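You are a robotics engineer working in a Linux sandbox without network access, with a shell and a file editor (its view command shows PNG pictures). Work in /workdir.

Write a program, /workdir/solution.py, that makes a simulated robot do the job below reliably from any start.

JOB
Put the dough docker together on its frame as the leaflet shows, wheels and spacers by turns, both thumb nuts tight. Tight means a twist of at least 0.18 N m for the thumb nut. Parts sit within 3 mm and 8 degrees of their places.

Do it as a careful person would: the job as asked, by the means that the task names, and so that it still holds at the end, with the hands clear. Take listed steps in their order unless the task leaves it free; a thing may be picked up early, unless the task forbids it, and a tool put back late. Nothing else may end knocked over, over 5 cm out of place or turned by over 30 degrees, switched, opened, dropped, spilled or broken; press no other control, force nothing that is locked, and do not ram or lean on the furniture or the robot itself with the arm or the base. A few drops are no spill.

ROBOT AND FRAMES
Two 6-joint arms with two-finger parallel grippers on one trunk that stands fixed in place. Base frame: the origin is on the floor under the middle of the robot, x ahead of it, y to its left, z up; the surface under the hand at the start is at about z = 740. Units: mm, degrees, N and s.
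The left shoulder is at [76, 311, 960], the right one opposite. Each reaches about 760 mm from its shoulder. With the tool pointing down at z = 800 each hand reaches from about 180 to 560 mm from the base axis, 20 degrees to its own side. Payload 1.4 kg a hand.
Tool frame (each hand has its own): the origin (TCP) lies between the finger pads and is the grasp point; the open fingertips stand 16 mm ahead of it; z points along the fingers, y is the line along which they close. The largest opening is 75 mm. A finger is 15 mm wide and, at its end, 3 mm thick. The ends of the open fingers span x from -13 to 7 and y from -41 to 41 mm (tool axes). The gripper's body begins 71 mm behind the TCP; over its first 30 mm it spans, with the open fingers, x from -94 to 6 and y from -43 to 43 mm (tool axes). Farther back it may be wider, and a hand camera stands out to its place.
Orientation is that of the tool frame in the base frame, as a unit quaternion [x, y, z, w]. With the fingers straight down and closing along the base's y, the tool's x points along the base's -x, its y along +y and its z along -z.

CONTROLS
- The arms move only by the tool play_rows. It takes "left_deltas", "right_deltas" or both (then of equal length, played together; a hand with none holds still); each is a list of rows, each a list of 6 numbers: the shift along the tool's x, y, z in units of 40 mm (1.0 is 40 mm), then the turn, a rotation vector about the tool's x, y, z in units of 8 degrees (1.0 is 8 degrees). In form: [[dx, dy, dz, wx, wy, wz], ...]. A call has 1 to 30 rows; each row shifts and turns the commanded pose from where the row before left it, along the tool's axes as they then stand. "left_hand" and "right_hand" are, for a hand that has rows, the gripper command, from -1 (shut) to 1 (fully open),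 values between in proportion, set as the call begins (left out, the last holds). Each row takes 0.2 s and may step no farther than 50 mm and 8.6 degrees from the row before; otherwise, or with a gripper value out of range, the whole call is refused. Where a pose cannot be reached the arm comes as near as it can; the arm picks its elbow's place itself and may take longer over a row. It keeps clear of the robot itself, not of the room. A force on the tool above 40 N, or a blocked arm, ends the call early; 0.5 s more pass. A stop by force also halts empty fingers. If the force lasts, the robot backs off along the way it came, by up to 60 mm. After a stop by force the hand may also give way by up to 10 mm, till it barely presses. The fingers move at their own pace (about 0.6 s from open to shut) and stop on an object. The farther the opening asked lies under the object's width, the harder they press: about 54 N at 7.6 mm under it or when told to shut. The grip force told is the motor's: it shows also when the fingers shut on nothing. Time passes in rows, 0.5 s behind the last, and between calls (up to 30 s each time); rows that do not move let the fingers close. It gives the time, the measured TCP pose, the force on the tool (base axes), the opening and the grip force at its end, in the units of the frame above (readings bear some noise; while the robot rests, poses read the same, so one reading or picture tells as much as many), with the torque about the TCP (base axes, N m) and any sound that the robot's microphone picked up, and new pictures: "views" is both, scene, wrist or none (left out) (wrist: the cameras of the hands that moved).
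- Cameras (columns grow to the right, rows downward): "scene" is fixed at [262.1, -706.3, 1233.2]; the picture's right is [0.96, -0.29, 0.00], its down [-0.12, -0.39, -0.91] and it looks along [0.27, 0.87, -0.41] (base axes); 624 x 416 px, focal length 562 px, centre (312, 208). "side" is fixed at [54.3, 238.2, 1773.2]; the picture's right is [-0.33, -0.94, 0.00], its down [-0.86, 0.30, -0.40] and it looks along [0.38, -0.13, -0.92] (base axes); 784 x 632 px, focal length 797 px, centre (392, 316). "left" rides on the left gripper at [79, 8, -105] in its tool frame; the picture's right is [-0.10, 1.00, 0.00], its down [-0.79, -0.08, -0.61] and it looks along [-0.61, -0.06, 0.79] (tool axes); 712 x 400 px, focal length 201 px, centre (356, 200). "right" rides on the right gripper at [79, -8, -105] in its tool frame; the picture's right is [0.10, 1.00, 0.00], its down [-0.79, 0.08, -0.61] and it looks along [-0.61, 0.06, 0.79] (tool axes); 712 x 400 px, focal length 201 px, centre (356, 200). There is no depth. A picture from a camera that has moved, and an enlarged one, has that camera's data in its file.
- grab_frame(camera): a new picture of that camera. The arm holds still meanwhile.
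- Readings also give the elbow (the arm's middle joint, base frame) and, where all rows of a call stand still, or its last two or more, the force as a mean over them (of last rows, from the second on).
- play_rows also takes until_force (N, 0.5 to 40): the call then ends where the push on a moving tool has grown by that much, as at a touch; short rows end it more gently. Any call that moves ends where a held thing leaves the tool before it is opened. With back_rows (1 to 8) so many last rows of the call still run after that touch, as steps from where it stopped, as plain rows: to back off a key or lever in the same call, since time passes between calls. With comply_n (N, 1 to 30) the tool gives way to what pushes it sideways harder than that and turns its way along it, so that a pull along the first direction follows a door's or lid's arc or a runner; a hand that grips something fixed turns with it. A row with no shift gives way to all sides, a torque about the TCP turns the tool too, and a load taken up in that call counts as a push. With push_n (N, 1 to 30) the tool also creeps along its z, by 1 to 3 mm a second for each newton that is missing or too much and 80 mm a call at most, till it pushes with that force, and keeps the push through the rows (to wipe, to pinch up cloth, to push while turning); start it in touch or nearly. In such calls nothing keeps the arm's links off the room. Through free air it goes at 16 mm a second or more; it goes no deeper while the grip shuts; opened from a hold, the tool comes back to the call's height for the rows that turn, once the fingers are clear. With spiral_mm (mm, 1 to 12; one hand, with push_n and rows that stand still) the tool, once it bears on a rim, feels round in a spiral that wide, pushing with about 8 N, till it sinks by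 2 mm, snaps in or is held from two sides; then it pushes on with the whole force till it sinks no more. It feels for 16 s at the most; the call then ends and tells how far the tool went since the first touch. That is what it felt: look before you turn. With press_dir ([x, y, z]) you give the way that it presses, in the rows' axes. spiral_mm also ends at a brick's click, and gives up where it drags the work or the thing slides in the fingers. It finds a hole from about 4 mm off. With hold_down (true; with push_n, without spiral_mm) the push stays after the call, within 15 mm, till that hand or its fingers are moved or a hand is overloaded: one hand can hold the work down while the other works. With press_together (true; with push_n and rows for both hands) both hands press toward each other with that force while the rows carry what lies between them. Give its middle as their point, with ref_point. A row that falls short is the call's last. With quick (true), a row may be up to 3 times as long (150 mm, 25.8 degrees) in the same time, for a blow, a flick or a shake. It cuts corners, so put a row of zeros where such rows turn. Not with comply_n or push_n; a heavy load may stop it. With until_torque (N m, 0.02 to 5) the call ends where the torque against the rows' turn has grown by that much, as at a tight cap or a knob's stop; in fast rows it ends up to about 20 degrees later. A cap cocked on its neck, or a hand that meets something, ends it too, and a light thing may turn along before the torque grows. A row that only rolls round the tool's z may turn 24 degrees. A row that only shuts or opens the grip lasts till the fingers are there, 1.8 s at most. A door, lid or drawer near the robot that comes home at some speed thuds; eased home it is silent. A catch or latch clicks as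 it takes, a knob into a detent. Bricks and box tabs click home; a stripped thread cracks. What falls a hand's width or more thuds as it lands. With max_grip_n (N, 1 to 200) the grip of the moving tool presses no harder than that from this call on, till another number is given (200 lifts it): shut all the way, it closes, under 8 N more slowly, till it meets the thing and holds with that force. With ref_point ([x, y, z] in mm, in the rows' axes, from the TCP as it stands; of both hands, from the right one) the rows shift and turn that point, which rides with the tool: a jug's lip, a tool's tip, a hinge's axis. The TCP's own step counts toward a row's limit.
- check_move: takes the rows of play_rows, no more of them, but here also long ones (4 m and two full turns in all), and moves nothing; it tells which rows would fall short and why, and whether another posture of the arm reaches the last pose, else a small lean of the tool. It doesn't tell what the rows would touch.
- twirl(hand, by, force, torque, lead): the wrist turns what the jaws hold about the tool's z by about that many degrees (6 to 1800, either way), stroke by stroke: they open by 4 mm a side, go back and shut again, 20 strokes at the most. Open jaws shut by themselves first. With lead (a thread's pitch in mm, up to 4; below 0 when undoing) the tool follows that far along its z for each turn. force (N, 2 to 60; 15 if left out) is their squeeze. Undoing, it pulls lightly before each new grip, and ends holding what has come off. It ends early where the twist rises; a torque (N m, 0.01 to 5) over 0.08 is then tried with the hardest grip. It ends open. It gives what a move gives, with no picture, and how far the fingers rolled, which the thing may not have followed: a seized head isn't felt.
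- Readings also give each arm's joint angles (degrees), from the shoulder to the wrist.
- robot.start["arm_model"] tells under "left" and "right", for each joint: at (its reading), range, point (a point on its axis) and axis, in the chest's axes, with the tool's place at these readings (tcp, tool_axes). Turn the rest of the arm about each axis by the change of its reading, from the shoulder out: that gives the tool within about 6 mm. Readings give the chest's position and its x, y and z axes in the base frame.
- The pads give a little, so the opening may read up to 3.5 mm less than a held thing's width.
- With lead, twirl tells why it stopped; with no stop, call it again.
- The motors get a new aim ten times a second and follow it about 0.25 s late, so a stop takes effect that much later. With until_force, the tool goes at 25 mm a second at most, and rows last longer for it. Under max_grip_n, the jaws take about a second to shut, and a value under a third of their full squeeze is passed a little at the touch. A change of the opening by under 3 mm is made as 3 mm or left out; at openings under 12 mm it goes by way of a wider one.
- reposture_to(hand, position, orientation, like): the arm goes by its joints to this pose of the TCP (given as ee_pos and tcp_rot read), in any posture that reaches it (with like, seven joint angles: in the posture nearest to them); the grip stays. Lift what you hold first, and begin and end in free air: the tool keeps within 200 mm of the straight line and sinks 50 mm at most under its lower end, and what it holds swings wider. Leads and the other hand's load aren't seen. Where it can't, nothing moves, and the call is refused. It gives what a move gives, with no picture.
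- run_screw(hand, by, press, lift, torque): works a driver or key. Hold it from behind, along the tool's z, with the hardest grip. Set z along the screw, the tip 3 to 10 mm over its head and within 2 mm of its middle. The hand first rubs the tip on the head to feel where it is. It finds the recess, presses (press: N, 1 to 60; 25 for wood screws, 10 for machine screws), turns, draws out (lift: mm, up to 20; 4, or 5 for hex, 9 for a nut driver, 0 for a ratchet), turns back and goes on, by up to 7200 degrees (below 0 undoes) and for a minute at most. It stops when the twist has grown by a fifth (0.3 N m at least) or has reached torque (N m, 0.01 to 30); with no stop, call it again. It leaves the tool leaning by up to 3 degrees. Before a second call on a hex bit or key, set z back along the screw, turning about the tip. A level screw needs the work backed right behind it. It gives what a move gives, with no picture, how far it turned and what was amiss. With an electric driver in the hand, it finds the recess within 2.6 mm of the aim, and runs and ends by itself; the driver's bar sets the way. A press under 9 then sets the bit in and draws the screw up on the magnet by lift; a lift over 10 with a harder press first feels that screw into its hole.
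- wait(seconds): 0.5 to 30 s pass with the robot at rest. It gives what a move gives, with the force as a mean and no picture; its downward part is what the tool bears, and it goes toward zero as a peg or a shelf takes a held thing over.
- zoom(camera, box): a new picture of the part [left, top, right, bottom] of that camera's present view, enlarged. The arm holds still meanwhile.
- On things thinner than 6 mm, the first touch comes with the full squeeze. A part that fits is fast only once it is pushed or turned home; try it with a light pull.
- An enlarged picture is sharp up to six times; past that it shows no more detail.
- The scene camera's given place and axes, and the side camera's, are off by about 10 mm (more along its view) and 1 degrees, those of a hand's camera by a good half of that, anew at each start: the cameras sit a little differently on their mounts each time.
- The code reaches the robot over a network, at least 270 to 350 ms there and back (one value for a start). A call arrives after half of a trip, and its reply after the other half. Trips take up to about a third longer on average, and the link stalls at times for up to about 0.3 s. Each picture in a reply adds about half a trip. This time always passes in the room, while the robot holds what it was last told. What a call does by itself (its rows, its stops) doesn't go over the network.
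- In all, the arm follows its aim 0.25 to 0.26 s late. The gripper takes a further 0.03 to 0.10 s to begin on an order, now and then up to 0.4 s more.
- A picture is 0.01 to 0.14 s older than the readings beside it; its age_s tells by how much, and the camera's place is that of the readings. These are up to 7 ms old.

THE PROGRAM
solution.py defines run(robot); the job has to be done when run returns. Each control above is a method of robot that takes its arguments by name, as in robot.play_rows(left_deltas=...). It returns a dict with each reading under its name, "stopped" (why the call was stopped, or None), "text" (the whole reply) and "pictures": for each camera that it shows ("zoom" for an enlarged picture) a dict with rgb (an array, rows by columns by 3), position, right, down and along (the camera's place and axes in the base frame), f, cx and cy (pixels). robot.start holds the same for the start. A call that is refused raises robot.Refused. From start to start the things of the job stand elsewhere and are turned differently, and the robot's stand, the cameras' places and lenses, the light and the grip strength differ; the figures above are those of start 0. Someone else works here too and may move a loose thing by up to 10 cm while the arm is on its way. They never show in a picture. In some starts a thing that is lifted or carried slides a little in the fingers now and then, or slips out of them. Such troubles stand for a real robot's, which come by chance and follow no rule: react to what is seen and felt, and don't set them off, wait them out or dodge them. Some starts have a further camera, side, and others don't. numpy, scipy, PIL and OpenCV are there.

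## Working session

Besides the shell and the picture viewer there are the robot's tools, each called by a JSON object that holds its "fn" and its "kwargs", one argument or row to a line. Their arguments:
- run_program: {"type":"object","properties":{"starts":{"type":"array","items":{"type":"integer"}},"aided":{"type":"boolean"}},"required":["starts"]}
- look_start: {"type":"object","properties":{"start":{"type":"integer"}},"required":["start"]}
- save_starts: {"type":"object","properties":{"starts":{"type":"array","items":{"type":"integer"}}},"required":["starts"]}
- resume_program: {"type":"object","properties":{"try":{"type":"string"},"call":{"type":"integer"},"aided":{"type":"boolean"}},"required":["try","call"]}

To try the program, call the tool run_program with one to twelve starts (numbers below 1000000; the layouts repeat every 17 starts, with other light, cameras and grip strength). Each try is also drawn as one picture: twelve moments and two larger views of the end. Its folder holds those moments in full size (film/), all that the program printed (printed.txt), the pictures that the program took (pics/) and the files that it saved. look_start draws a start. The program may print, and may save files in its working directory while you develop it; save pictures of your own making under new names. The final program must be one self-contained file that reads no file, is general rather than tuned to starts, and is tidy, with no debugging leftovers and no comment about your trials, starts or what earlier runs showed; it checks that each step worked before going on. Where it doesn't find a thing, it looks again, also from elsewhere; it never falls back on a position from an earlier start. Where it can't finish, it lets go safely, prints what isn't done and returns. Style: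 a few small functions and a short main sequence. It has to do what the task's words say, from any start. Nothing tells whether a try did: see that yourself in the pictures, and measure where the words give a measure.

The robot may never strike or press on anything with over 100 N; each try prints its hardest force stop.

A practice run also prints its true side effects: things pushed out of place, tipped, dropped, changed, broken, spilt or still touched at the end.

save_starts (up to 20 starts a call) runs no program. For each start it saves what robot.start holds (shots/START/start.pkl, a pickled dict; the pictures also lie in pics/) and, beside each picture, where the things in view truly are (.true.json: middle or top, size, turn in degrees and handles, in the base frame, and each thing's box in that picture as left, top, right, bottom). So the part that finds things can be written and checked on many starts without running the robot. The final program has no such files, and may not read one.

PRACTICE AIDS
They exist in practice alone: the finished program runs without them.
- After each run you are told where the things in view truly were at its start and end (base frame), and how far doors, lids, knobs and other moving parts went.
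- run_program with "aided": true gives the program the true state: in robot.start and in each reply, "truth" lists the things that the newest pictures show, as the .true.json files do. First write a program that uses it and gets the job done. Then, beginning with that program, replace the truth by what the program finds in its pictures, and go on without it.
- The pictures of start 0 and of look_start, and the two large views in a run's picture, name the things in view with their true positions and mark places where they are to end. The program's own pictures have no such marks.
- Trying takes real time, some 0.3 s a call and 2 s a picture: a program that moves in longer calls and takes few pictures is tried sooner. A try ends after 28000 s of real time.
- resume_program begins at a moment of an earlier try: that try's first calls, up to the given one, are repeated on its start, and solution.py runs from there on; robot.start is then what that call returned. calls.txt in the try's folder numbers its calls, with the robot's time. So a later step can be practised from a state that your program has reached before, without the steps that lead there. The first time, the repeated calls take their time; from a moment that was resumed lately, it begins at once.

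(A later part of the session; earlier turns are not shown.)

```bash
cd /workdir && cat src/g_see.py
```

```text
# ---------------------------------------------------------------- finding and measuring things

# Views of the bench: azimuth towards the arm's own side (degrees), reach and height (mm), tilt (degrees).
SURVEY_VIEWS = [(-25, 250, 1040, 22), (-12, 430, 1000, 24), (-12, 230, 1030, 0), (14, 330, 1020, 20),
                (-38, 430, 1000, 18), (-20, 480, 1040, 5)]


def below(T):
    return np.r_[T[:2, 3], TABLE]


def view_bench(arm, view):
    azimuth, reach, height, tilt = view
    azimuth *= np.sign(arm.base[1]) * DEG
    arm.travel(pointing(arm.base + rot(azimuth * Z) @ [reach, 0, height], azimuth, tilt * DEG), opening=75)
    return arm.look()


def patches(picture, kind, low, high):
    """Places on the table between two corners that stand out in the kind's colour, the clearest first."""
    step = 3.0
    grid = np.stack(np.meshgrid(*(np.arange(a, b, step) for a, b in zip(low, high)), [TABLE + 12]), -1)[:, :, 0]
    pixels = picture.project(apply(inv(picture.pose), grid))
    seen, colours = picture.shows(pixels), np.log(picture.sample(pixels) + 8) @ np.transpose([LIGHT, WOOD, GREEN])
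    table = np.median(colours[seen & (colours[..., 1] <= np.median(colours[seen, 1]))], 0)
    likeness = np.exp(-np.square((colours - table - kind.colour) / (0.55, 0.27, 0.25)).sum(-1))

    def mean(radius):
        total, weight = (ndimage.gaussian_filter(a * seen, radius / step) for a in (likeness, 1.0))
        return total / (weight + 0.05)

    score = (mean(0.55 * kind.patch) - mean(1.5 * kind.patch)) * seen
    peaks = (score == ndimage.maximum_filter(score, int(2.5 * kind.patch / step))) & (score > 0.1)
    peaks[[0, -1]] = peaks[:, [0, -1]] = False
    return list(grid[peaks][np.argsort(-score[peaks])] - 12 * Z)


def match(picture, outline, guess, doubt, turn, screens=(), strict=False):
    """Fits an outline that may lie this far from the guess (mm, radians), behind these solids.

    Returns its pose and the share of it that was found; unless strict, edges of any tone count in the end.
    """
    screens = [solid.placed(inv(guess)) for solid in screens if solid.distance(guess[:3, 3]) < 150]

    def model(eye):
        return clear_of(screens, outline(eye), eye, (-90, 0))

    T = inv(picture.pose) @ guess
    shown, whole = model(inv(T)[:3, 3]), outline(inv(T)[:3, 3])
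    if len(shown) < 12:
        return guess, 0.0
    middle = at(T, shown[:, :3].mean(0))
    T[:3, 3] = slide(model, picture, T, picture.f * doubt / max(middle[2], 0.5 * norm(middle)))[:3, 3]
    sigma = np.r_[np.full(3, 0.6 * doubt), np.broadcast_to(turn, 3)]
    T, _, _ = fit(model, picture, T, sigma, (14, 9, 6))
    T, share, _ = fit(model if strict else lambda eye: toneless(model(eye)), picture, T, sigma, (5, 3, 3))
    return picture.pose @ T, share * min(1, len(shown) / len(whole) / 0.7)


def search(picture, outline, guesses, doubt, turn, screens):
    """Matches one guess after another until one fits well; returns the best pose and its share."""
    best, most = None, 0
    for guess in guesses:
        T, share = match(picture, outline, guess, doubt, turn, screens)
        if share > most + 0.03 or best is None:
            best, most = T, share
        if most > 0.85:
            break
    return best, most


def refine(picture, kind, T, doubt, screens, pivot, turns=spins(1)):
    """Searches near a pose: in these turns, then nearer and farther, then swung about a pivot."""
    guesses = [*T @ turns, *shifted(T, np.outer([-0.04, 0.04], (T - picture.pose)[:3, 3]))]
    guesses += [turned(T, angle * DEG * axis, pivot) for angle in (10, -10, 20, -20, 30, -30) for axis in T[:3, :3].T]
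    return search(picture, lambda eye: toneless(kind.outline(eye)), guesses, doubt, (0.04, 0.04, 0.06), screens)


def identify(picture, kind, spot, doubt, least, screens=(), last=None):
    """The pose of a thing that lies near a spot as it last did or in one of its usual ways.

    None if less than the least share of its outline is found.
    """
    guesses = [last] * (last is not None) + list(shifted(kind.guesses, spot))
    T, share = search(picture, kind.outline, guesses, doubt, kind.turn, screens)
    if kind in PARTS and 0.5 < share < 0.8:
        T, share = refine(picture, kind, T, 4, screens, T[:3, 3])
    DBG('  identify', kind.name, spot[:2], share, T[:3, 3])
    SHOW(picture, T, kind.outline, 'id_' + kind.name[:5])
    if share < least or abs(apply(T, kind.hull)[:, 2].min() - TABLE - 10) > 30 + doubt / 3:
        return None
    return T @ spins(2, X)[1] if kind in (WHEEL, SPACER, PLATE) and T[2, 2] < -0.3 else T


def close_up(arm, kind, T, doubt):
    return arm.look(np.vstack([apply(shifted(T, d), kind.hull) for d in corners(np.eye(4), (doubt + 3,) * 3)]))


def measure(arm, kind, T, doubt=4, screens=(), turns=spins(1)):
    """The pose of a part at the fingers that is close to where it is expected, in one of these turns."""
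    picture = close_up(arm, kind, T, doubt)
    seen, share = refine(picture, kind, T, doubt, screens, at(arm.pose, PAD), turns)
    DBG('  measure', kind.name, share, (seen - T)[:3, 3], np.degrees(twist(inv(T) @ seen)[3:]))
    SHOW(picture, seen, kind.outline, 'm_' + kind.name[:5])
    if share < 0.62:
        raise Trouble(f'the {kind.name} is not where it should be')
    return seen


def find_nest(arms):
    for view in SURVEY_VIEWS:
        for arm in arms:
            for spot in patches(view_bench(arm, view), NEST, (250, -350), (750, 350))[:3]:
                picture = arm.look(corners(pose(p=spot), (90, 130, 40)))
                if (T := identify(picture, NEST, spot, 50, 0.75)) is not None:
                    return pose(rot(bearing(T[:3, 0]) * Z), [*T[:2, 3], TABLE + NEST_HEIGHT])
            park(arm)
    raise Trouble('the frame was not found')


class Bench:
    """What is known of the things on the table."""

    def __init__(self, arms, nest):
        self.arms, self.nest, self.things = arms, nest, [Thing(NEST, nest, loose=False)]
        self.low, self.high = (225, nest[1, 3] - 295), nest[:2, 3] + (280, 510)
        self.bounds = [block(at(nest, (0, -710, 0)), (600, 400, 12)), block(at(nest, (0, 710, 0)), (600, 200, 600)),
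                       block((0, 0, 500), (186, 700, 358))]       # the next job's tray, the wall, the robot
        self.busy = self.load = None        # the arm at work, and what it holds
        self.hold, self.failed = np.eye(4), []      # the hold last aimed at, and those that did no good

    def of(self, kind):
        return [thing for thing in self.things if thing.kind is kind]

    def loose(self, kind):
        return [thing for thing in self.of(kind) if thing.loose]

    def forget(self, *things):
        self.things = [thing for thing in self.things if thing not in things]

    def crowds(self, thing, kind, within):
        """Whether a thing lies this close to a part of this kind, or may be hiding one."""
        hides = not thing.moved and len(self.of(kind)) < kind.count
        return hides or any(clearance(thing.solids, other.hull) < within for other in self.loose(kind))

    def solids(self, but=None):
        return self.bounds + [solid for thing in self.things if thing is not but for solid in thing.solids]

    def screens(self, but=None):
        """The solids that may stand in the way of a view."""
        return [solid for thing in self.things if thing is not but and thing.kind is not BOARD
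                for solid in thing.solids]

    def use(self, arm):
        """Gets the other arm out of the way."""
        if self.busy not in (None, arm):
            park(self.busy)
        self.busy = arm

    def grounded(self, kind, T, way=Z, most=7):
        """The pose moved along the way, by the small error that would leave a thing in the air or in the table."""
        hull = apply(T, kind.hull)
        board = [solid for thing in self.of(BOARD) for solid in thing.solids if kind in PARTS]
        gap = min(hull[:, 2].min() - TABLE, clearance(board, hull))
        return shifted(T, -np.clip(gap, -most, most) * way / way[2])

    def candidates(self, picture, kind):
        """Where a thing of this kind may lie, how far from there, and in what pose most likely."""
        if kind is LEAFLET:
            return [(at(self.nest, (200, 0, -NEST_HEIGHT)), 110, None)]
        for thing in self.things:
            for solid in thing.solids * (thing.kind is not BOARD):
                picture.hide(apply(inv(picture.pose), solid.points()))
        spots = patches(picture, kind, self.low, self.high)[:kind.count - len(self.of(kind)) + 2]
        racks = [board.pose @ RACK for board in self.of(BOARD) if kind is PLATE]
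        return [(below(T), 15, T) for T in racks] + [(spot, 12 + 0.4 * kind.radius, None) for spot in spots]

    def survey(self, kinds):
        """Looks from one place after another until all things of these kinds are known; at first it is choosy."""
        rounds = [(SURVEY_VIEWS[:3], 0.8), (SURVEY_VIEWS[3:], 0.7)]
        for arm, view, least in [(arm, view, least) for views, least in rounds for arm in self.arms for view in views]:
            missing = [kind for kind in kinds if len(self.of(kind)) < kind.count]
            if not missing:
                return
            self.use(arm)
            picture = view_bench(arm, view)
            DBG('view', arm.side, view, [k.name for k in missing])
            for kind in missing:
                for spot, doubt, likely in self.candidates(picture, kind):
                    if len(self.of(kind)) < kind.count:
                        self.inspect(arm, kind, spot, doubt, least, likely)

    def inspect(self, arm, kind, spot, doubt, least, likely):
        picture = arm.look(corners(pose(p=spot + 10 * Z), np.array([1, 1, 0.4]) * (kind.radius + doubt)))
        T = identify(picture, kind, spot, doubt, least, self.screens(), likely)
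        if T is not None:
            T = self.grounded(kind, T, (picture.pose - T)[:3, 3], 40)
            new = all(norm(T[:3, 3] - thing.place) > 25 for thing in self.loose(kind))
            if new and clearance(self.screens(), T[None, :3, 3]) > 0:
                self.things.append(Thing(kind, T, loose=kind in PARTS))

    def examine(self, thing):
        """Takes the nearer camera close to a thing and looks anew."""
        arm = min(self.arms, key=lambda arm: norm(thing.place - arm.base))
        azimuth, reach = arm.azimuth(thing.place), norm((thing.place - arm.base)[:2])
        self.use(arm)
        spot = arm.base + rot(azimuth * Z) @ [max(reach - 140, 200), 0, CROSSING + 30]
        arm.travel(pointing(spot, azimuth, np.interp(reach, [300, 700], [0, 30]) * DEG), opening=75)
        self.revise(arm, thing)

    def revise(self, arm, thing):
        """Looks anew at a thing and its close neighbours, and returns its pose as this arm sees it."""
        picture = close_up(arm, thing.kind, thing.pose, 22)
        seen = identify(picture, thing.kind, below(thing.pose), 22, 0.66, self.screens(thing), thing.pose)
        if seen is None:
            self.forget(thing)
            raise Trouble(f'a {thing.kind.name} is no longer where it was')
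        thing.pose = self.grounded(thing.kind, seen)
        for other in self.things:
            if other is not thing and (other.loose or other.kind is BOARD) and clearance(other.solids, thing.hull) < 30:
                T, share = match(close_up(arm, other.kind, other.pose, 14), other.kind.outline, other.pose, 14,
                                 np.minimum(other.kind.turn, 0.04), self.screens(other))
                DBG('  neighbour', other.kind.name, share, (T - other.pose)[:3, 3])
                if share > 0.5:
                    other.pose = self.grounded(other.kind, T)
        return seen
```

```bash
cd /workdir && cat src/i_work.py
```

```text
# ---------------------------------------------------------------- taking a part and setting it down

class Load:
    """A part between an arm's fingers; making one shuts them on it."""

    def __init__(self, bench, arm, thing, T):
        self.bench, self.arm, self.thing, self.kind, self.origin = bench, arm, thing, thing.kind, arm.goal
        self.shut(T)

    def shut(self, T):
        self.held, self.bench.load, self.thing.loose = inv(self.arm.pose) @ T, self, True
        self.arm.grip(0, 6, max_grip_n=self.kind.squeeze)

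    @property
    def pose(self):
        return self.arm.pose @ self.held

    @property
    def gripped(self):
        return -6 < self.arm.opening - self.kind.width < 2.5

    def tool(self, T):
        return T @ inv(self.held)

    def check(self, doubt=4):
        """Sees how the part lies in the fingers."""
        if not self.gripped:
            raise Trouble(f'the {self.kind.name} is not in the fingers')
        seen = measure(self.arm, self.kind, self.pose, doubt, self.bench.screens(self.thing))
        self.held = inv(self.arm.pose) @ seen

    def carry(self, T):
        self.arm.travel(self.tool(T), apply(self.held, self.kind.hull))
        self.check(8)

    def release(self, wider=0):
        self.thing.pose, self.bench.load = self.pose, None
        self.arm.grip(self.kind.opening + wider)


def approach(bench, way):
    """Brings the hand over a part; returns where it sees the part, or None if the plan no longer suits."""
    arm, thing, planned = way.arm, way.thing, way.thing.pose @ way.spin
    bench.use(arm)
    bench.hold = planned @ way.hold
    arm.travel(arm.raised(bench.hold, 45), opening=thing.kind.opening)
    seen = bench.revise(arm, thing)
    turns = norm(twist(inv(planned) @ seen @ thing.kind.spins)[:, 3:], axis=1)
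    spin = thing.kind.spins[np.argmin(turns)]
    cost = hand_costs(bench, arm, thing, (thing.pose @ spin @ way.hold)[None])[0]
    DBG('  approach', (seen - planned)[:3, 3], np.degrees(turns.min()), 'cost', cost)
    return seen @ spin if turns.min() < 12 * DEG and cost < way.cost + 1.5 else None


def take(bench, way, seen):
    arm, thing, kind = way.arm, way.thing, way.thing.kind
    arm.move(shifted(seen @ way.hold, 22 * Z), mm=15)
    arm.move(shifted(seen @ way.hold, 12 * Z), mm=5)
    with suppress(Trouble):     # from this low a neighbour may hide the part
        seen = measure(arm, kind, seen, 5, bench.screens(thing))
    arm.move(seen @ way.hold, mm=3)
    arm.settle(1.5, 2)
    DBG('  at hold', arm.miss)
    load = Load(bench, arm, thing, seen)
    DBG('  width', arm.opening)
    if not load.gripped:
        raise Trouble(f'the fingers missed the {kind.name}')
    arm.move(arm.raised(arm.goal, 35), mm=12)
    load.check(6)
    return load


def set_down(bench, load, rest):
    arm, rests = load.arm, rest @ load.kind.spins
    costs = hand_costs(bench, arm, load.thing, load.tool(shifted(rests, 4 * Z)))
    if costs.min() == np.inf:
        raise Trouble(f'the {load.kind.name} lies badly in the fingers')
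    rest = rests[np.argmin(costs)]
    load.carry(shifted(rest, 25 * Z))
    arm.move(load.tool(shifted(rest, -Z)), mm=5, free=False)
    load.release()
    load.thing.moved = True
    arm.move(arm.raised(arm.goal, 45), mm=12)


def set_aside(bench, thing):
    """Brings a part out into the open, if a hand can get at it."""
    for _ in range(3):
        way = plan(bench, thing, dict(STEPS)[thing.kind], aside=True)
        DBG('plan aside', describe(bench, way), 't', way.arm.robot.t)
        if way.cost < np.inf and (seen := approach(bench, way)) is not None:
            return set_down(bench, take(bench, way, seen), way.rest)


def make_room(bench):
    """While the frame is still bare, sets the handle aside if it lies on a spacer or needs a new hold anyway."""
    for thing in bench.loose(HANDLE):
        if bench.crowds(thing, SPACER, 15) or plan(bench, thing, dict(STEPS)[HANDLE]).rest is not None:
            set_aside(bench, thing)


def uncover(bench, kind):
    """Shifts the handle if it may be in the way of parts of this kind, and takes a closer look at them."""
    for thing in bench.loose(HANDLE) * (kind is not HANDLE):
        if bench.crowds(thing, kind, 70):
            set_aside(bench, thing)
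    for thing in bench.loose(kind):
        bench.examine(thing)


def raking(thing, arm, tilt, side):
    """The way of a hand, turned on its side, that draws a part towards the robot with its lower fingertip."""
    out = unit((thing.place - arm.base) * [1, 1, 0])
    edge = max(thing.hull, key=lambda point: point @ (out + 2 * Z))
    hook = pointing(edge + 8 * out - 6 * Z, bearing(out), tilt * DEG) @ pose(rot(side * 90 * DEG * Z))
    return shifted(hook @ pose(p=(1.5, side * (thing.kind.opening / 2 + 3), -13.5)), np.outer([0, -25, -50], out))


def rake(bench, kind):
    """Draws a part of this kind nearer, if a finger can get behind one."""
    ways = list(product(bench.loose(kind), bench.arms, (50, 55, 60, 64), (-1, 1)))
    costs = [hand_costs(bench, way[1], way[0], raking(*way)).sum() for way in ways]
    DBG('rake', costs)
    if min(costs, default=np.inf) < np.inf:
        thing, arm, *_ = way = ways[np.argmin(costs)]
        bench.use(arm)
        arm.travel(arm.raised(raking(*way)[0], 35), opening=kind.opening)
        thing.pose = bench.revise(arm, thing)
        start, _, end = raking(*way)
        arm.move(shifted(start, 14 * Z), mm=6)
        arm.move(start, end, mm=4, free=False)
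        DBG('  raked', arm.miss, arm.reply[arm.side + '_ft_force'])
        arm.move(shifted(end, 35 * Z), mm=10)
        thing.pose = shifted(thing.pose, 0.8 * (end - start)[:3, 3])
        bench.revise(arm, thing)


def choose(bench, kind, seat):
    """The plan for the handiest part of a kind; while there is none, it tries one remedy after another."""
    for remedy in (uncover, rake, rake, None):
        if not bench.loose(kind):
            bench.survey([kind])
        plans = [plan(bench, thing, seat) for thing in bench.loose(kind)]
        if any(way.cost < np.inf for way in plans):
            return min(plans, key=lambda way: way.cost)
        if remedy:
            remedy(bench, kind)
    bench.forget(*bench.loose(kind))
    raise Trouble(f'no {kind.name} was found where a hand can take it')


def fetch(bench, kind, seat):
    """Gets a part into a hand in such a way that it can be put on the frame."""
    for _ in range(8):
        way = choose(bench, kind, seat)
        DBG('plan', describe(bench, way), 't', way.arm.robot.t)
        if (seen := approach(bench, way)) is not None:
            load = take(bench, way, seen)
            if way.rest is None:
                return load
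            set_down(bench, load, way.rest)
    raise Trouble(f'no good hold was had on a {kind.name}')


# ---------------------------------------------------------------- putting a part on the frame

SHOULDERS = (13, 19)        # depths at which a stud widens; the second is the post's alone
AIMS = (0, 0, 1.2, -1.2, 0, 2.4, -2.4, 0.6, -0.6, 1.8, -1.8, 3.4, -3.4)     # beyond the stud, try by try


class Station:
    """An arm at a part's seat. Depths are those of the part's mouth below the stud's tip."""

    def __init__(self, bench, arm, thing, seat):
        self.bench, self.arm, self.thing, self.kind, self.seat = bench, arm, thing, thing.kind, seat
        self.frame = bench.nest         # where this arm sees it
        self.tip = np.r_[seat[:2, 3], STUD_TOP]
        self.full = STUD_TOP - seat[2, 3] - thing.kind.mouth

    def pose(self, depth):
        return self.frame @ shifted(self.seat, (self.full - depth) * Z)

    def landmarks(self, eye):
        """The outline of the frame and of the round parts last put on it, as far as the eye sees them."""
        bench = self.bench
        parts = {thing: inv(bench.nest) @ thing.pose for thing in bench.things
                 if thing.kind in PARTS and not thing.loose}
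        marks = sorted((thing for thing in parts if thing.kind in ROUND and thing is not self.thing),
                       key=lambda thing: thing.place[2])[-2:]
        if bench.load:
            parts[self.thing] = inv(self.frame) @ bench.load.pose

        def screens(but=None):
            return [solid.placed(T) for thing, T in parts.items() if thing is not but for solid in thing.kind.solids]

        rows = [clear_of(screens(), frame_outline(eye), eye, (-150, 0))]
        for mark in marks:
            outline = moved(toneless(mark.kind.outline(at(inv(parts[mark]), eye))), parts[mark])
            rows.append(clear_of(screens(mark) + NEST.solids[2:], outline[::2], eye, (-150, 0)))
        return np.vstack(rows)

    def sight(self, whole=False):
        """Finds the frame, or only its upper part, as the camera now sees it; tells whether it did."""
        height, half, doubt, turn = (50, (45, 75, 65), 12, 0.015) if whole else (90, (10, 35, 25), 3, 0.003)
        picture = self.arm.look(corners(shifted(self.frame, height * Z), half))
        T = inv(picture.pose) @ self.frame
        outline = self.landmarks(inv(T)[:3, 3])
        outline = outline[picture.shows(picture.project(apply(T, outline[:, :3])))]
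        seen, share = match(picture, lambda eye: outline, self.frame, doubt, turn, strict=True)
        SHOW(picture, seen, lambda eye: outline, 'tips')
        if share > 0.55:
            self.frame = seen
        DBG('  sight', share, at(inv(self.bench.nest) @ seen, self.tip) - self.tip, np.degrees(twist(inv(self.bench.nest) @ seen)[3:]), *(('error', self.error) if self.bench.load else ()), 'miss', self.arm.miss, TRUE_ERROR(self))
        return share > 0.55

    def arrive(self):
        if not self.sight(whole=True):
            raise Trouble('the frame is not to be seen in its nest')
        self.sight()

    def find(self, depth, doubt=4, within=3):
        """How deep the part sits, once it has been let go at about this depth."""
        self.sight()
        turn = rot(bearing(self.thing.pose[:3, 0]) * Z) if self.kind in ROUND else (self.bench.nest @ self.seat)[:3, :3]
        guess = self.frame @ inv(self.bench.nest) @ pose(turn)
        guess[:3, 3] = self.pose(depth)[:3, 3]
        seen = measure(self.arm, self.kind, guess, doubt, self.bench.screens(self.thing), self.kind.play)
        seen = inv(self.frame) @ seen
        aside, found = (seen - self.seat)[:3, 3] * [1, 1, 0], self.full - (seen - self.seat)[2, 3]
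        DBG('  found', aside, found, 'for', depth, np.degrees(np.arccos(abs(seen[2, 2]))))
        if norm(aside) > 6 or abs(found - depth) > within or abs(seen[2, 2]) < np.cos(7 * DEG):
            raise Trouble(f'the {self.kind.name} does not sit on its stud')
        self.thing.pose, self.frame = self.bench.nest @ shifted(seen, -aside), self.frame @ pose(p=aside)
        return found

    def sits(self, depth, within=3):
        with suppress(Trouble):
            return self.find(depth, 6, within) > 0
        return False

    def confirm(self, depth):
        """Looks for the part at this depth from where the hand is, then from either side."""
        if self.sits(depth):
            return True
        for view in SIDE_VIEWS:
            self.arm.travel(facing(self.arm, self.bench.nest, view), opening=75)
            if self.sight(whole=True) and self.sits(depth, 5):
                return True
        return False


class Descent(Station):
    """The way of a held part down its stud."""

    def __init__(self, bench, load, seat):
        super().__init__(bench, load.arm, load.thing, seat)
        self.load, self.bias, arm = load, np.zeros(3), load.arm
        seats = seat_options(bench, load.kind, seat, 6)[0]
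        gaps = np.arange(1, max(2, self.full - 30), 8)
        tools = load.tool(shifted(seats, gaps[:, None, None] * Z))
        costs = hand_costs(bench, arm, load.thing, tools) + gaps[:, None] / 12
        costs += np.where(arm.room(load.tool(shifted(seats, (self.full + 12) * Z))) > DEG, 0, np.inf)
        if load.kind in ROUND:
            costs += np.square(wrap(bearing(-tools[..., :3, 0]) - arm.azimuth(seats[0, :3, 3])) / (50 * DEG))
        if costs.min() == np.inf:
            raise Trouble(f'the {load.kind.name} lies badly in the fingers')
        g, s = np.unravel_index(np.argmin(costs), costs.shape)
        self.seat, self.last = inv(bench.nest) @ seats[s], self.full - gaps[g]
        self.goal = THREAD if load.kind is NUT else self.full
        DBG('  descent cost', costs.min(), 'gap', gaps[g], 'heading', np.degrees(bearing(-tools[g, s, :3, 0])))

    @property
    def error(self):
        """From the stud's tip to the part's mouth, in the frame's axes."""
        return at(inv(self.frame) @ shifted(self.load.pose, -self.bias), self.kind.mouth * self.seat[2, :3]) - self.tip

    @property
    def depth(self):
        return -self.error[2]

    def go(self, depth, aside=np.zeros(3), **options):
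        self.arm.move(self.load.tool(shifted(self.pose(depth), self.bias + aside)), **options)

    def push(self, depth, aside=np.zeros(3)):
        """Goes on down from where the part truly is."""
        self.arm.move(shifted(self.arm.goal, aside - min(depth - self.depth, 12) * Z), mm=1.5, free=False)

    def look(self):
        self.load.check()
        return self.sight()

    def glance(self):
        """On the stud a part may be too much hidden to be measured."""
        with suppress(Trouble):
            self.look()

    def peck(self):
        """Tries the part on the stud's tip; tells whether it went on."""
        self.push(5.5, -self.error * [0.5, 0.5, 0])
        if abs(self.depth) > 1 and self.depth < 3.5:
            self.push(5)
        DBG('  peck', self.error)
        if self.depth > 1.5 and (self.depth < 4.5 or self.kind is NUT):
            self.glance()
        return self.depth > 2

    def enter(self):
        """Lines the part up over the stud until it goes on; as the camera judges distance worst, the aim varies."""
        self.load.carry(self.pose(-16))
        self.arrive()
        away, misses = unit((self.load.pose - self.arm.camera)[:3, 3] * [1, 1, 0]), 0
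        for _ in range(30):
            if self.arm.slack(self.load.tool(self.pose(-4))) < -2:
                raise Trouble(f'the {self.arm.side} arm cannot bring the {self.kind.name} over its stud')
            self.go(-12, mm=5, free=False)
            self.go(-4, mm=3)
            if self.look() and norm(self.error[:2]) < 1.2:
                if self.peck():
                    return
                misses += 1
                self.bias = away * AIMS[misses % len(AIMS)]
        raise Trouble(f'the {self.kind.name} would not go on its stud')

    def ease(self, shoulder, tries):
        """Feels its way over a shoulder of the stud; tells whether it got past."""
        for k in range(tries):
            aside = 0.3 * np.sqrt(k % 12) * rot(2.4 * k * Z) @ X
            if k:
                self.go(shoulder - 6, aside, mm=4, free=False)
                if k % 6 == 1:
                    self.glance()
            if self.depth < shoulder - 4:
                self.go(shoulder - 2, aside, mm=2, free=False)
            DBG('  before', self.error)
            self.push(shoulder + 4.5)
            DBG('  lower', shoulder, k, self.error, self.arm.reply[self.arm.side + '_ft_force'])
            if self.depth > shoulder + 1.5:
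                return True
        return False

    def lower(self):
        """Lets the part down as far as the hand can go; a handle that binds is left to slide between open fingers."""
        for shoulder in SHOULDERS[:1 + (self.kind is HANDLE)]:
            if self.depth < shoulder + 1.5 and not self.ease(shoulder, 4 if self.kind in ROUND else 20):
                return
        for depth in np.linspace(self.depth, self.last, int(2 + abs(self.last - self.depth) / 15))[1:]:
            self.go(depth, mm=4, free=False)
            DBG('  down', depth, self.error, self.arm.reply[self.arm.side + '_ft_force'])
            if self.depth < depth - 6:
                self.go(self.depth, mm=4, free=False)
                if self.kind is not HANDLE or not self.load.gripped:
                    return
                self.arm.grip(self.kind.opening)
                self.go(depth, mm=4, free=False)

    def release(self):
        self.load.release(16 * (self.kind is HANDLE))
        self.thing.pose, self.thing.loose = self.bench.nest @ inv(self.frame) @ self.thing.pose, False

    def let_go(self):
        """Lowers and releases the part, anew if it stays caught on the way; tells whether it is seen at its goal."""
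        for _ in range(4):
            if self.kind is not NUT:
                with suppress(Trouble):
                    self.lower()
            held = self.depth
            if self.kind is HANDLE and self.load.gripped and held < SHOULDERS[-1]:
                break
            self.release()
            if self.sits(self.goal):
                return True
            if self.kind is NUT or not self.sits(held, 6):
                return False
            DBG('  CAUGHT', held)
            self.load.shut(self.frame @ inv(self.bench.nest) @ self.thing.pose)
        raise Trouble(f'the {self.kind.name} stays caught on its stud')

    def leave(self):
        """One finger is under the handle's grip, so there the hand draws back instead of rising."""
        self.arm.move(shifted(self.arm.goal, -48 * self.arm.goal[:3, 2] if self.kind is HANDLE else 30 * Z), mm=10)


def put_on(bench, kind, seat):
    """Puts a part of this kind in its seat, or a nut on its thread, and returns it."""
    descent = Descent(bench, fetch(bench, kind, seat), seat)
    try:
        descent.enter()
        seated = descent.let_go()
    except Trouble:
        if descent.load.gripped:
            raise
        descent.release()
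        seated = False      # it has slipped out, though perhaps onto its stud
    descent.leave()
    if not seated and not descent.confirm(descent.goal):
        bench.forget(descent.thing)
        raise Trouble(f'the {kind.name} is not to be seen in its place')
    DBG('SEATED', kind.name, 't', descent.arm.robot.t)
    return descent.thing


def recover(bench):
    """Puts back what the hand holds, forgets where a lost part was, and lifts the hand."""
    arm, load = bench.busy, bench.load
    if load and load.gripped:
        with suppress(Trouble):
            arm.travel(shifted(load.origin, 2 * Z), apply(load.held, load.kind.hull))
    if load:
        if not load.gripped:
            bench.forget(load.thing)
        load.release()
    elif arm.opening < NUT.opening:
        arm.grip(NUT.opening)
    arm.move(arm.raised(arm.goal, min(45, CROSSING + 30 - arm.goal[2, 3])), mm=12)


def persist(bench, step, *arguments):
    """Tries a step until it works, within reason."""
    bench.failed = []
    for tries_left in reversed(range(8)):
        try:
            return step(bench, *arguments)
        except Trouble as trouble:
            DBG('TROUBLE', trouble)
            bench.failed.append(bench.hold)
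            with suppress(Trouble):
                recover(bench)
            if not tries_left:
                raise
```

```bash
cd /workdir && cat src/h_plan.py src/j_nut.py src/z_run.py
```

```text
# ---------------------------------------------------------------- choosing an arm and a hold

DETOUR = 2.5        # what it costs to set a part down on the way and take it anew


@dataclass
class Plan:
    cost: float
    thing: Thing
    arm: Arm
    spin: np.ndarray
    hold: np.ndarray
    rest: np.ndarray        # where the part is set down on the way, or None


def hand_costs(bench, arm, thing, tools, rise=20):
    """How awkward each of these poses of the tool is, and this far above it; infinite where it can't be had."""
    room = np.minimum(arm.room(tools), arm.room(shifted(tools, rise * Z)) + 1.5 * DEG)
    fits = (room > 2 * DEG) & (at(tools, arm.wrist)[..., 1] * np.sign(arm.base[1]) > -140)
    points, margins = hand_points(thing.kind.opening)
    costs = np.full(room.shape, np.inf)
    for index in np.array_split(np.argwhere(fits), 1 + fits.sum() // 40):
        index = tuple(index.T)
        clouds = apply(tools[index], points)
        near = [solid for solid in bench.solids(thing) if (solid.distance(tools[index][:, :3, 3]) < 260).any()]
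        gap = np.minimum(clearance(near, clouds, margins), (clouds[..., 2] - TABLE - margins).min(-1))
        costs[index] = np.where(gap > 0, 8 * DEG / room[index] + 4 / (gap + 0.5), np.inf)
    return costs


def strain(arm, tools):
    """A cost for poses that leave the arm little reach to spare for lining a part up."""
    return np.square(np.maximum(0, 22 - arm.slack(tools))) / 30


def hold_costs(bench, thing, poses):
    """For each arm, pose of the thing on the table, spin and hold."""
    tools = (poses[:, None] @ thing.kind.spins)[:, :, None] @ thing.kind.holds
    return np.array([hand_costs(bench, arm, thing, tools) for arm in bench.arms]) + thing.kind.fees


def seat_options(bench, kind, seat, step=12):
    """The part's seat in all the turns that will do, and how far the studs' tips lie above its mouth there."""
    turns = spins(360 // step) if kind in ROUND else kind.spins
    return bench.nest @ seat @ turns, STUD_TOP - seat[2, 3] - kind.mouth


def seat_costs(bench, thing, seat):
    """For each arm and hold. The camera has to see the part's mouth over the stud."""
    kind = thing.kind
    seats, depth = seat_options(bench, kind, seat, 24)
    gap = max(3, depth - 50) if kind in ROUND else 3
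    tools = shifted(seats, gap * Z)[:, None] @ kind.holds
    costs = np.array([2 * hand_costs(bench, arm, thing, tools, depth - gap + 10) + strain(arm, tools)
                      for arm in bench.arms]).min(1)
    if kind is HANDLE:
        return np.where((kind.holds[:, 0, 0] < -0.9) & (abs(kind.holds[:, 2, 1]) > 0.9), costs, np.inf)
    tilt = np.arcsin(-kind.holds[:, 2, 0]) / DEG
    return costs + np.square((tilt - 36) / 15)


def open_spots(bench, thing, count=4):
    """Places on the table, well apart, with the most room round them."""
    grid = np.array([(x, y, TABLE) for x in range(300, 471, 20) for y in bench.nest[1, 3] + np.arange(-200, 421, 20)])
    room, spots = np.minimum(clearance(bench.solids(thing), grid[:, None] + 6 * Z), 110), []
    room -= abs(grid[:, 0] - 380) / 10 + abs(grid[:, 1]) / 20
    for _ in range(count):
        spots.append(grid[np.argmax(room)])
        room[norm(grid - spots[-1], axis=1) < 100] = -np.inf
    return np.array(spots)


def detours(bench, thing, seating):
    """For each arm and hold: what it costs to get on by way of the table, and where to set the part down."""
    kind = thing.kind
    rests = (pose(p=open_spots(bench, thing))[:, None] @ kind.rests).reshape(-1, 4, 4)
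    room = clearance(bench.solids(thing), apply(rests, kind.hull))
    rests, room = rests[room > 8], room[room > 8]
    lies = np.array([pose(p=[*T[:2, 3], TABLE - kind.mouth]) if 0.7 < T[2, 2] < 0.99 else T for T in rests])
    put = hold_costs(bench, thing, shifted(rests, 2 * Z)).min(2)
    take, onward = hold_costs(bench, thing, lies).min(2), seating
    for _ in range(2):
        ways = put + ((take + onward[:, None]).min((0, 2)) + DETOUR + 12 / room + (lies != rests).any((1, 2)))[:, None]
        onward = np.minimum(seating, ways.min(1))
    return ways.min(1), rests[ways.argmin(1)]


def taking_costs(bench, thing):
    """For each arm, spin and hold. Holds cost more where the part is hidden, or where the like has just failed."""
    costs = hold_costs(bench, thing, thing.pose[None])[:, 0]
    tools = thing.pose @ thing.kind.spins[:, None] @ thing.kind.holds
    for tool in bench.failed:
        costs += 3 * (norm(twist(inv(tool) @ tools) / np.repeat([25, 20 * DEG], 3), axis=-1) < 1)
    rays = np.linspace(at(tools, PAD) - 4 * Z, at(tools, bench.arms[0].mount[:3, 3]) + 12 * Z, 20, axis=-2)
    covered = clearance(bench.solids(thing), thing.hull + 9 * Z) < -2
    return costs + 3 * (clearance(bench.screens(thing), rays) < 0) + (np.inf if covered else 0)


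def plan(bench, thing, seat, aside=False):
    """The best way to take a part, to its seat or, with aside or if that is better, to a rest on the table."""
    kind, taking = thing.kind, taking_costs(bench, thing)
    seating = seat_costs(bench, thing, seat)
    onward, rests = seating + (np.inf if aside else 0), None
    if np.isfinite(taking.min()) and (taking + onward[:, None]).min() > taking.min() + seating.min() + DETOUR + 2:
        by_table, rests = detours(bench, thing, seating)
        direct, onward = onward <= by_table, np.minimum(onward, by_table)
    costs = taking + onward[:, None]
    a, s, h = np.unravel_index(np.argmin(costs), costs.shape)
    rest = None if rests is None or direct[a, h] else rests[a, h]
    return Plan(costs[a, s, h], thing, bench.arms[a], kind.spins[s], kind.holds[h], rest)


# ---------------------------------------------------------------- tightening a nut

STROKE_STEP = 7                         # degrees a row
STRAIN, FIRM, HARD = 0.1, 0.3, 0.55     # twists beyond the joints' friction, in N m


class Screwing(Station):
    """A nut is turned down in strokes: fast ones while it is well above the plate, then row by row."""

    def __init__(self, bench, thing, seat):
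        sweeps = [self.sweep(bench, arm, thing, seat, tilt) for arm in bench.arms for tilt in (38, 43, 47, 52)]
        _, arm, self.tools = max(sweeps, key=lambda sweep: sweep[0])
        DBG('  sweep', arm.side, len(self.tools), [round(float(s[0]), 1) for s in sweeps])
        if len(self.tools) < 6:
            raise Trouble('there is no room to turn the thumb nut')
        super().__init__(bench, arm, thing, seat)
        self.torques, self.firm, self.wary = [0.1], 0, False
        self.depth = self.full - (thing.place - at(bench.nest, seat[:3, 3]))[2]

    @staticmethod
    def sweep(bench, arm, thing, seat, tilt):
        """The longest clockwise stroke round a seated nut: its merit, the arm, the tool's poses in the nest's axes."""
        azimuth = (arm.azimuth(thing.place) - bearing(bench.nest[:3, 0])) / DEG
        tools = pinches(seat[:3, 3] - 4.5 * Z, azimuth + STROKE_STEP * np.arange(8, -9, -1), [tilt])
        slack = arm.slack(bench.nest @ tools)
        runs, count = ndimage.label((slack > 20) & (hand_costs(bench, arm, thing, bench.nest @ tools, 10) < 2.5))
        rows = max([runs < 0] + [runs == k + 1 for k in range(count)], key=sum)
        return rows.sum() + slack[rows].min(initial=100) / 100 - tilt / 20, arm, tools[rows]

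    def path(self, lower=0):
        return self.frame @ shifted(self.tools, (self.full - self.depth - lower) * Z)

    def turn(self, rows, **options):
        """Turns the gripped nut, pressing the frame lightly into its nest; returns the twist beyond friction."""
        ran = self.arm.play(self.path(2)[rows], free=False, **options)
        DBG('   turned', rows[-1], self.arm.opening, self.arm.miss, self.arm.reply[self.arm.side + '_wrist_torque'], self.arm.reply[self.arm.side + '_ft_force'])
        if self.arm.opening < NUT.width - 6:
            raise Trouble('the fingers slipped off the thumb nut')
        torque = self.arm.reply[self.arm.side + '_wrist_torque'][2]
        twist = torque - min(np.median(self.torques), 0.25)
        self.torques.append(torque)
        self.wary |= not ran or twist > STRAIN
        return twist

    def creep(self):
        """A stroke row by row, with a new grip before slipping fingers can roll off; tells whether it ended tight."""
        strained = 0
        for row in range(1, len(self.tools)):
            twist = self.turn([row])
            self.firm += twist > FIRM
            if twist > HARD or self.firm >= 8:
                return True
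            strained += twist > STRAIN
            if strained == 2:
                strained = 0
                self.arm.grip(NUT.opening)
                self.arm.grip(0, 5)
        return False

    def stroke(self):
        """Grips the nut and turns it; unless it is tight then, opens and goes back."""
        arm = self.arm
        arm.settle(2.5, 2)
        arm.grip(0, 5, max_grip_n=50)
        fast, self.wary = not self.wary and self.depth < self.full - 3.5, False
        if fast:
            self.turn(range(len(self.tools)), until_torque=0.25)
        elif self.creep():
            return True
        row = np.argmin(norm(twist(inv(self.path()) @ arm.pose)[:, 3:], axis=1))
        advance = PITCH * STROKE_STEP * row / 360
        self.depth, self.thing.pose = self.depth + advance, shifted(self.thing.pose, -advance * Z)
        arm.play([arm.goal] * 2 + list(self.path()[row::-1]), opening=NUT.opening + 2)
        return False


def tighten(bench, thing, seat):
    work = Screwing(bench, thing, seat)
    arm = work.arm
    bench.use(arm)
    arm.travel(work.path(-25)[0], opening=NUT.opening + 2)
    work.arrive()
    arm.move(work.path()[0], mm=5)
    for count in range(700 // len(work.tools)):
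        if count % 4 == 0:
            arm.settle(1.5, 1)
            work.depth = max(work.find(work.depth, within=5), THREAD)
            arm.move(work.path()[0], mm=5)
            DBG('  stroke', count, 'depth', work.depth)
        if work.stroke():
            arm.grip(NUT.opening + 2)
            work.find(work.full - 1, within=4)
            DBG('TIGHT', count, work.depth, 'firm', work.firm, 't', arm.robot.t)
            return arm.move(arm.raised(arm.goal, 35), mm=10)
    raise Trouble('the thumb nut would not go tight')


# ---------------------------------------------------------------- the job

def assemble(bench, steps):
    """Works through the steps, taking each off the list once it is done."""
    with suppress(Trouble):
        persist(bench, make_room)
    while steps:
        kind, seat = steps[0]
        thing = persist(bench, put_on, kind, seat)
        if kind is NUT:
            CHECKPOINT(bench, f'latched{len(STEPS) - len(steps)}')
            persist(bench, tighten, thing, seat)
        CHECKPOINT(bench, f'step{len(STEPS) - len(steps)}')
        del steps[0]


def run(robot):
    robot = Spy(robot)
    arms, steps = [Arm(robot, side) for side in ('left', 'right')], list(STEPS)
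    try:
        for arm in arms:
            park(arm)
        bench = Bench(arms, calibrate(arms, find_nest(arms)))
        bench.survey([LEAFLET, BOARD] + PARTS)
        CHECKPOINT(bench, 'survey')
        assemble(bench, steps)
    except (Trouble, robot.Refused) as trouble:
        print(f'Stopped, because {trouble}. Not done:', ', '.join(kind.name for kind, _ in steps))
    for arm in arms:
        with suppress(Trouble, robot.Refused):
            park(arm)
    DBG('END', robot.t, time.process_time())
```

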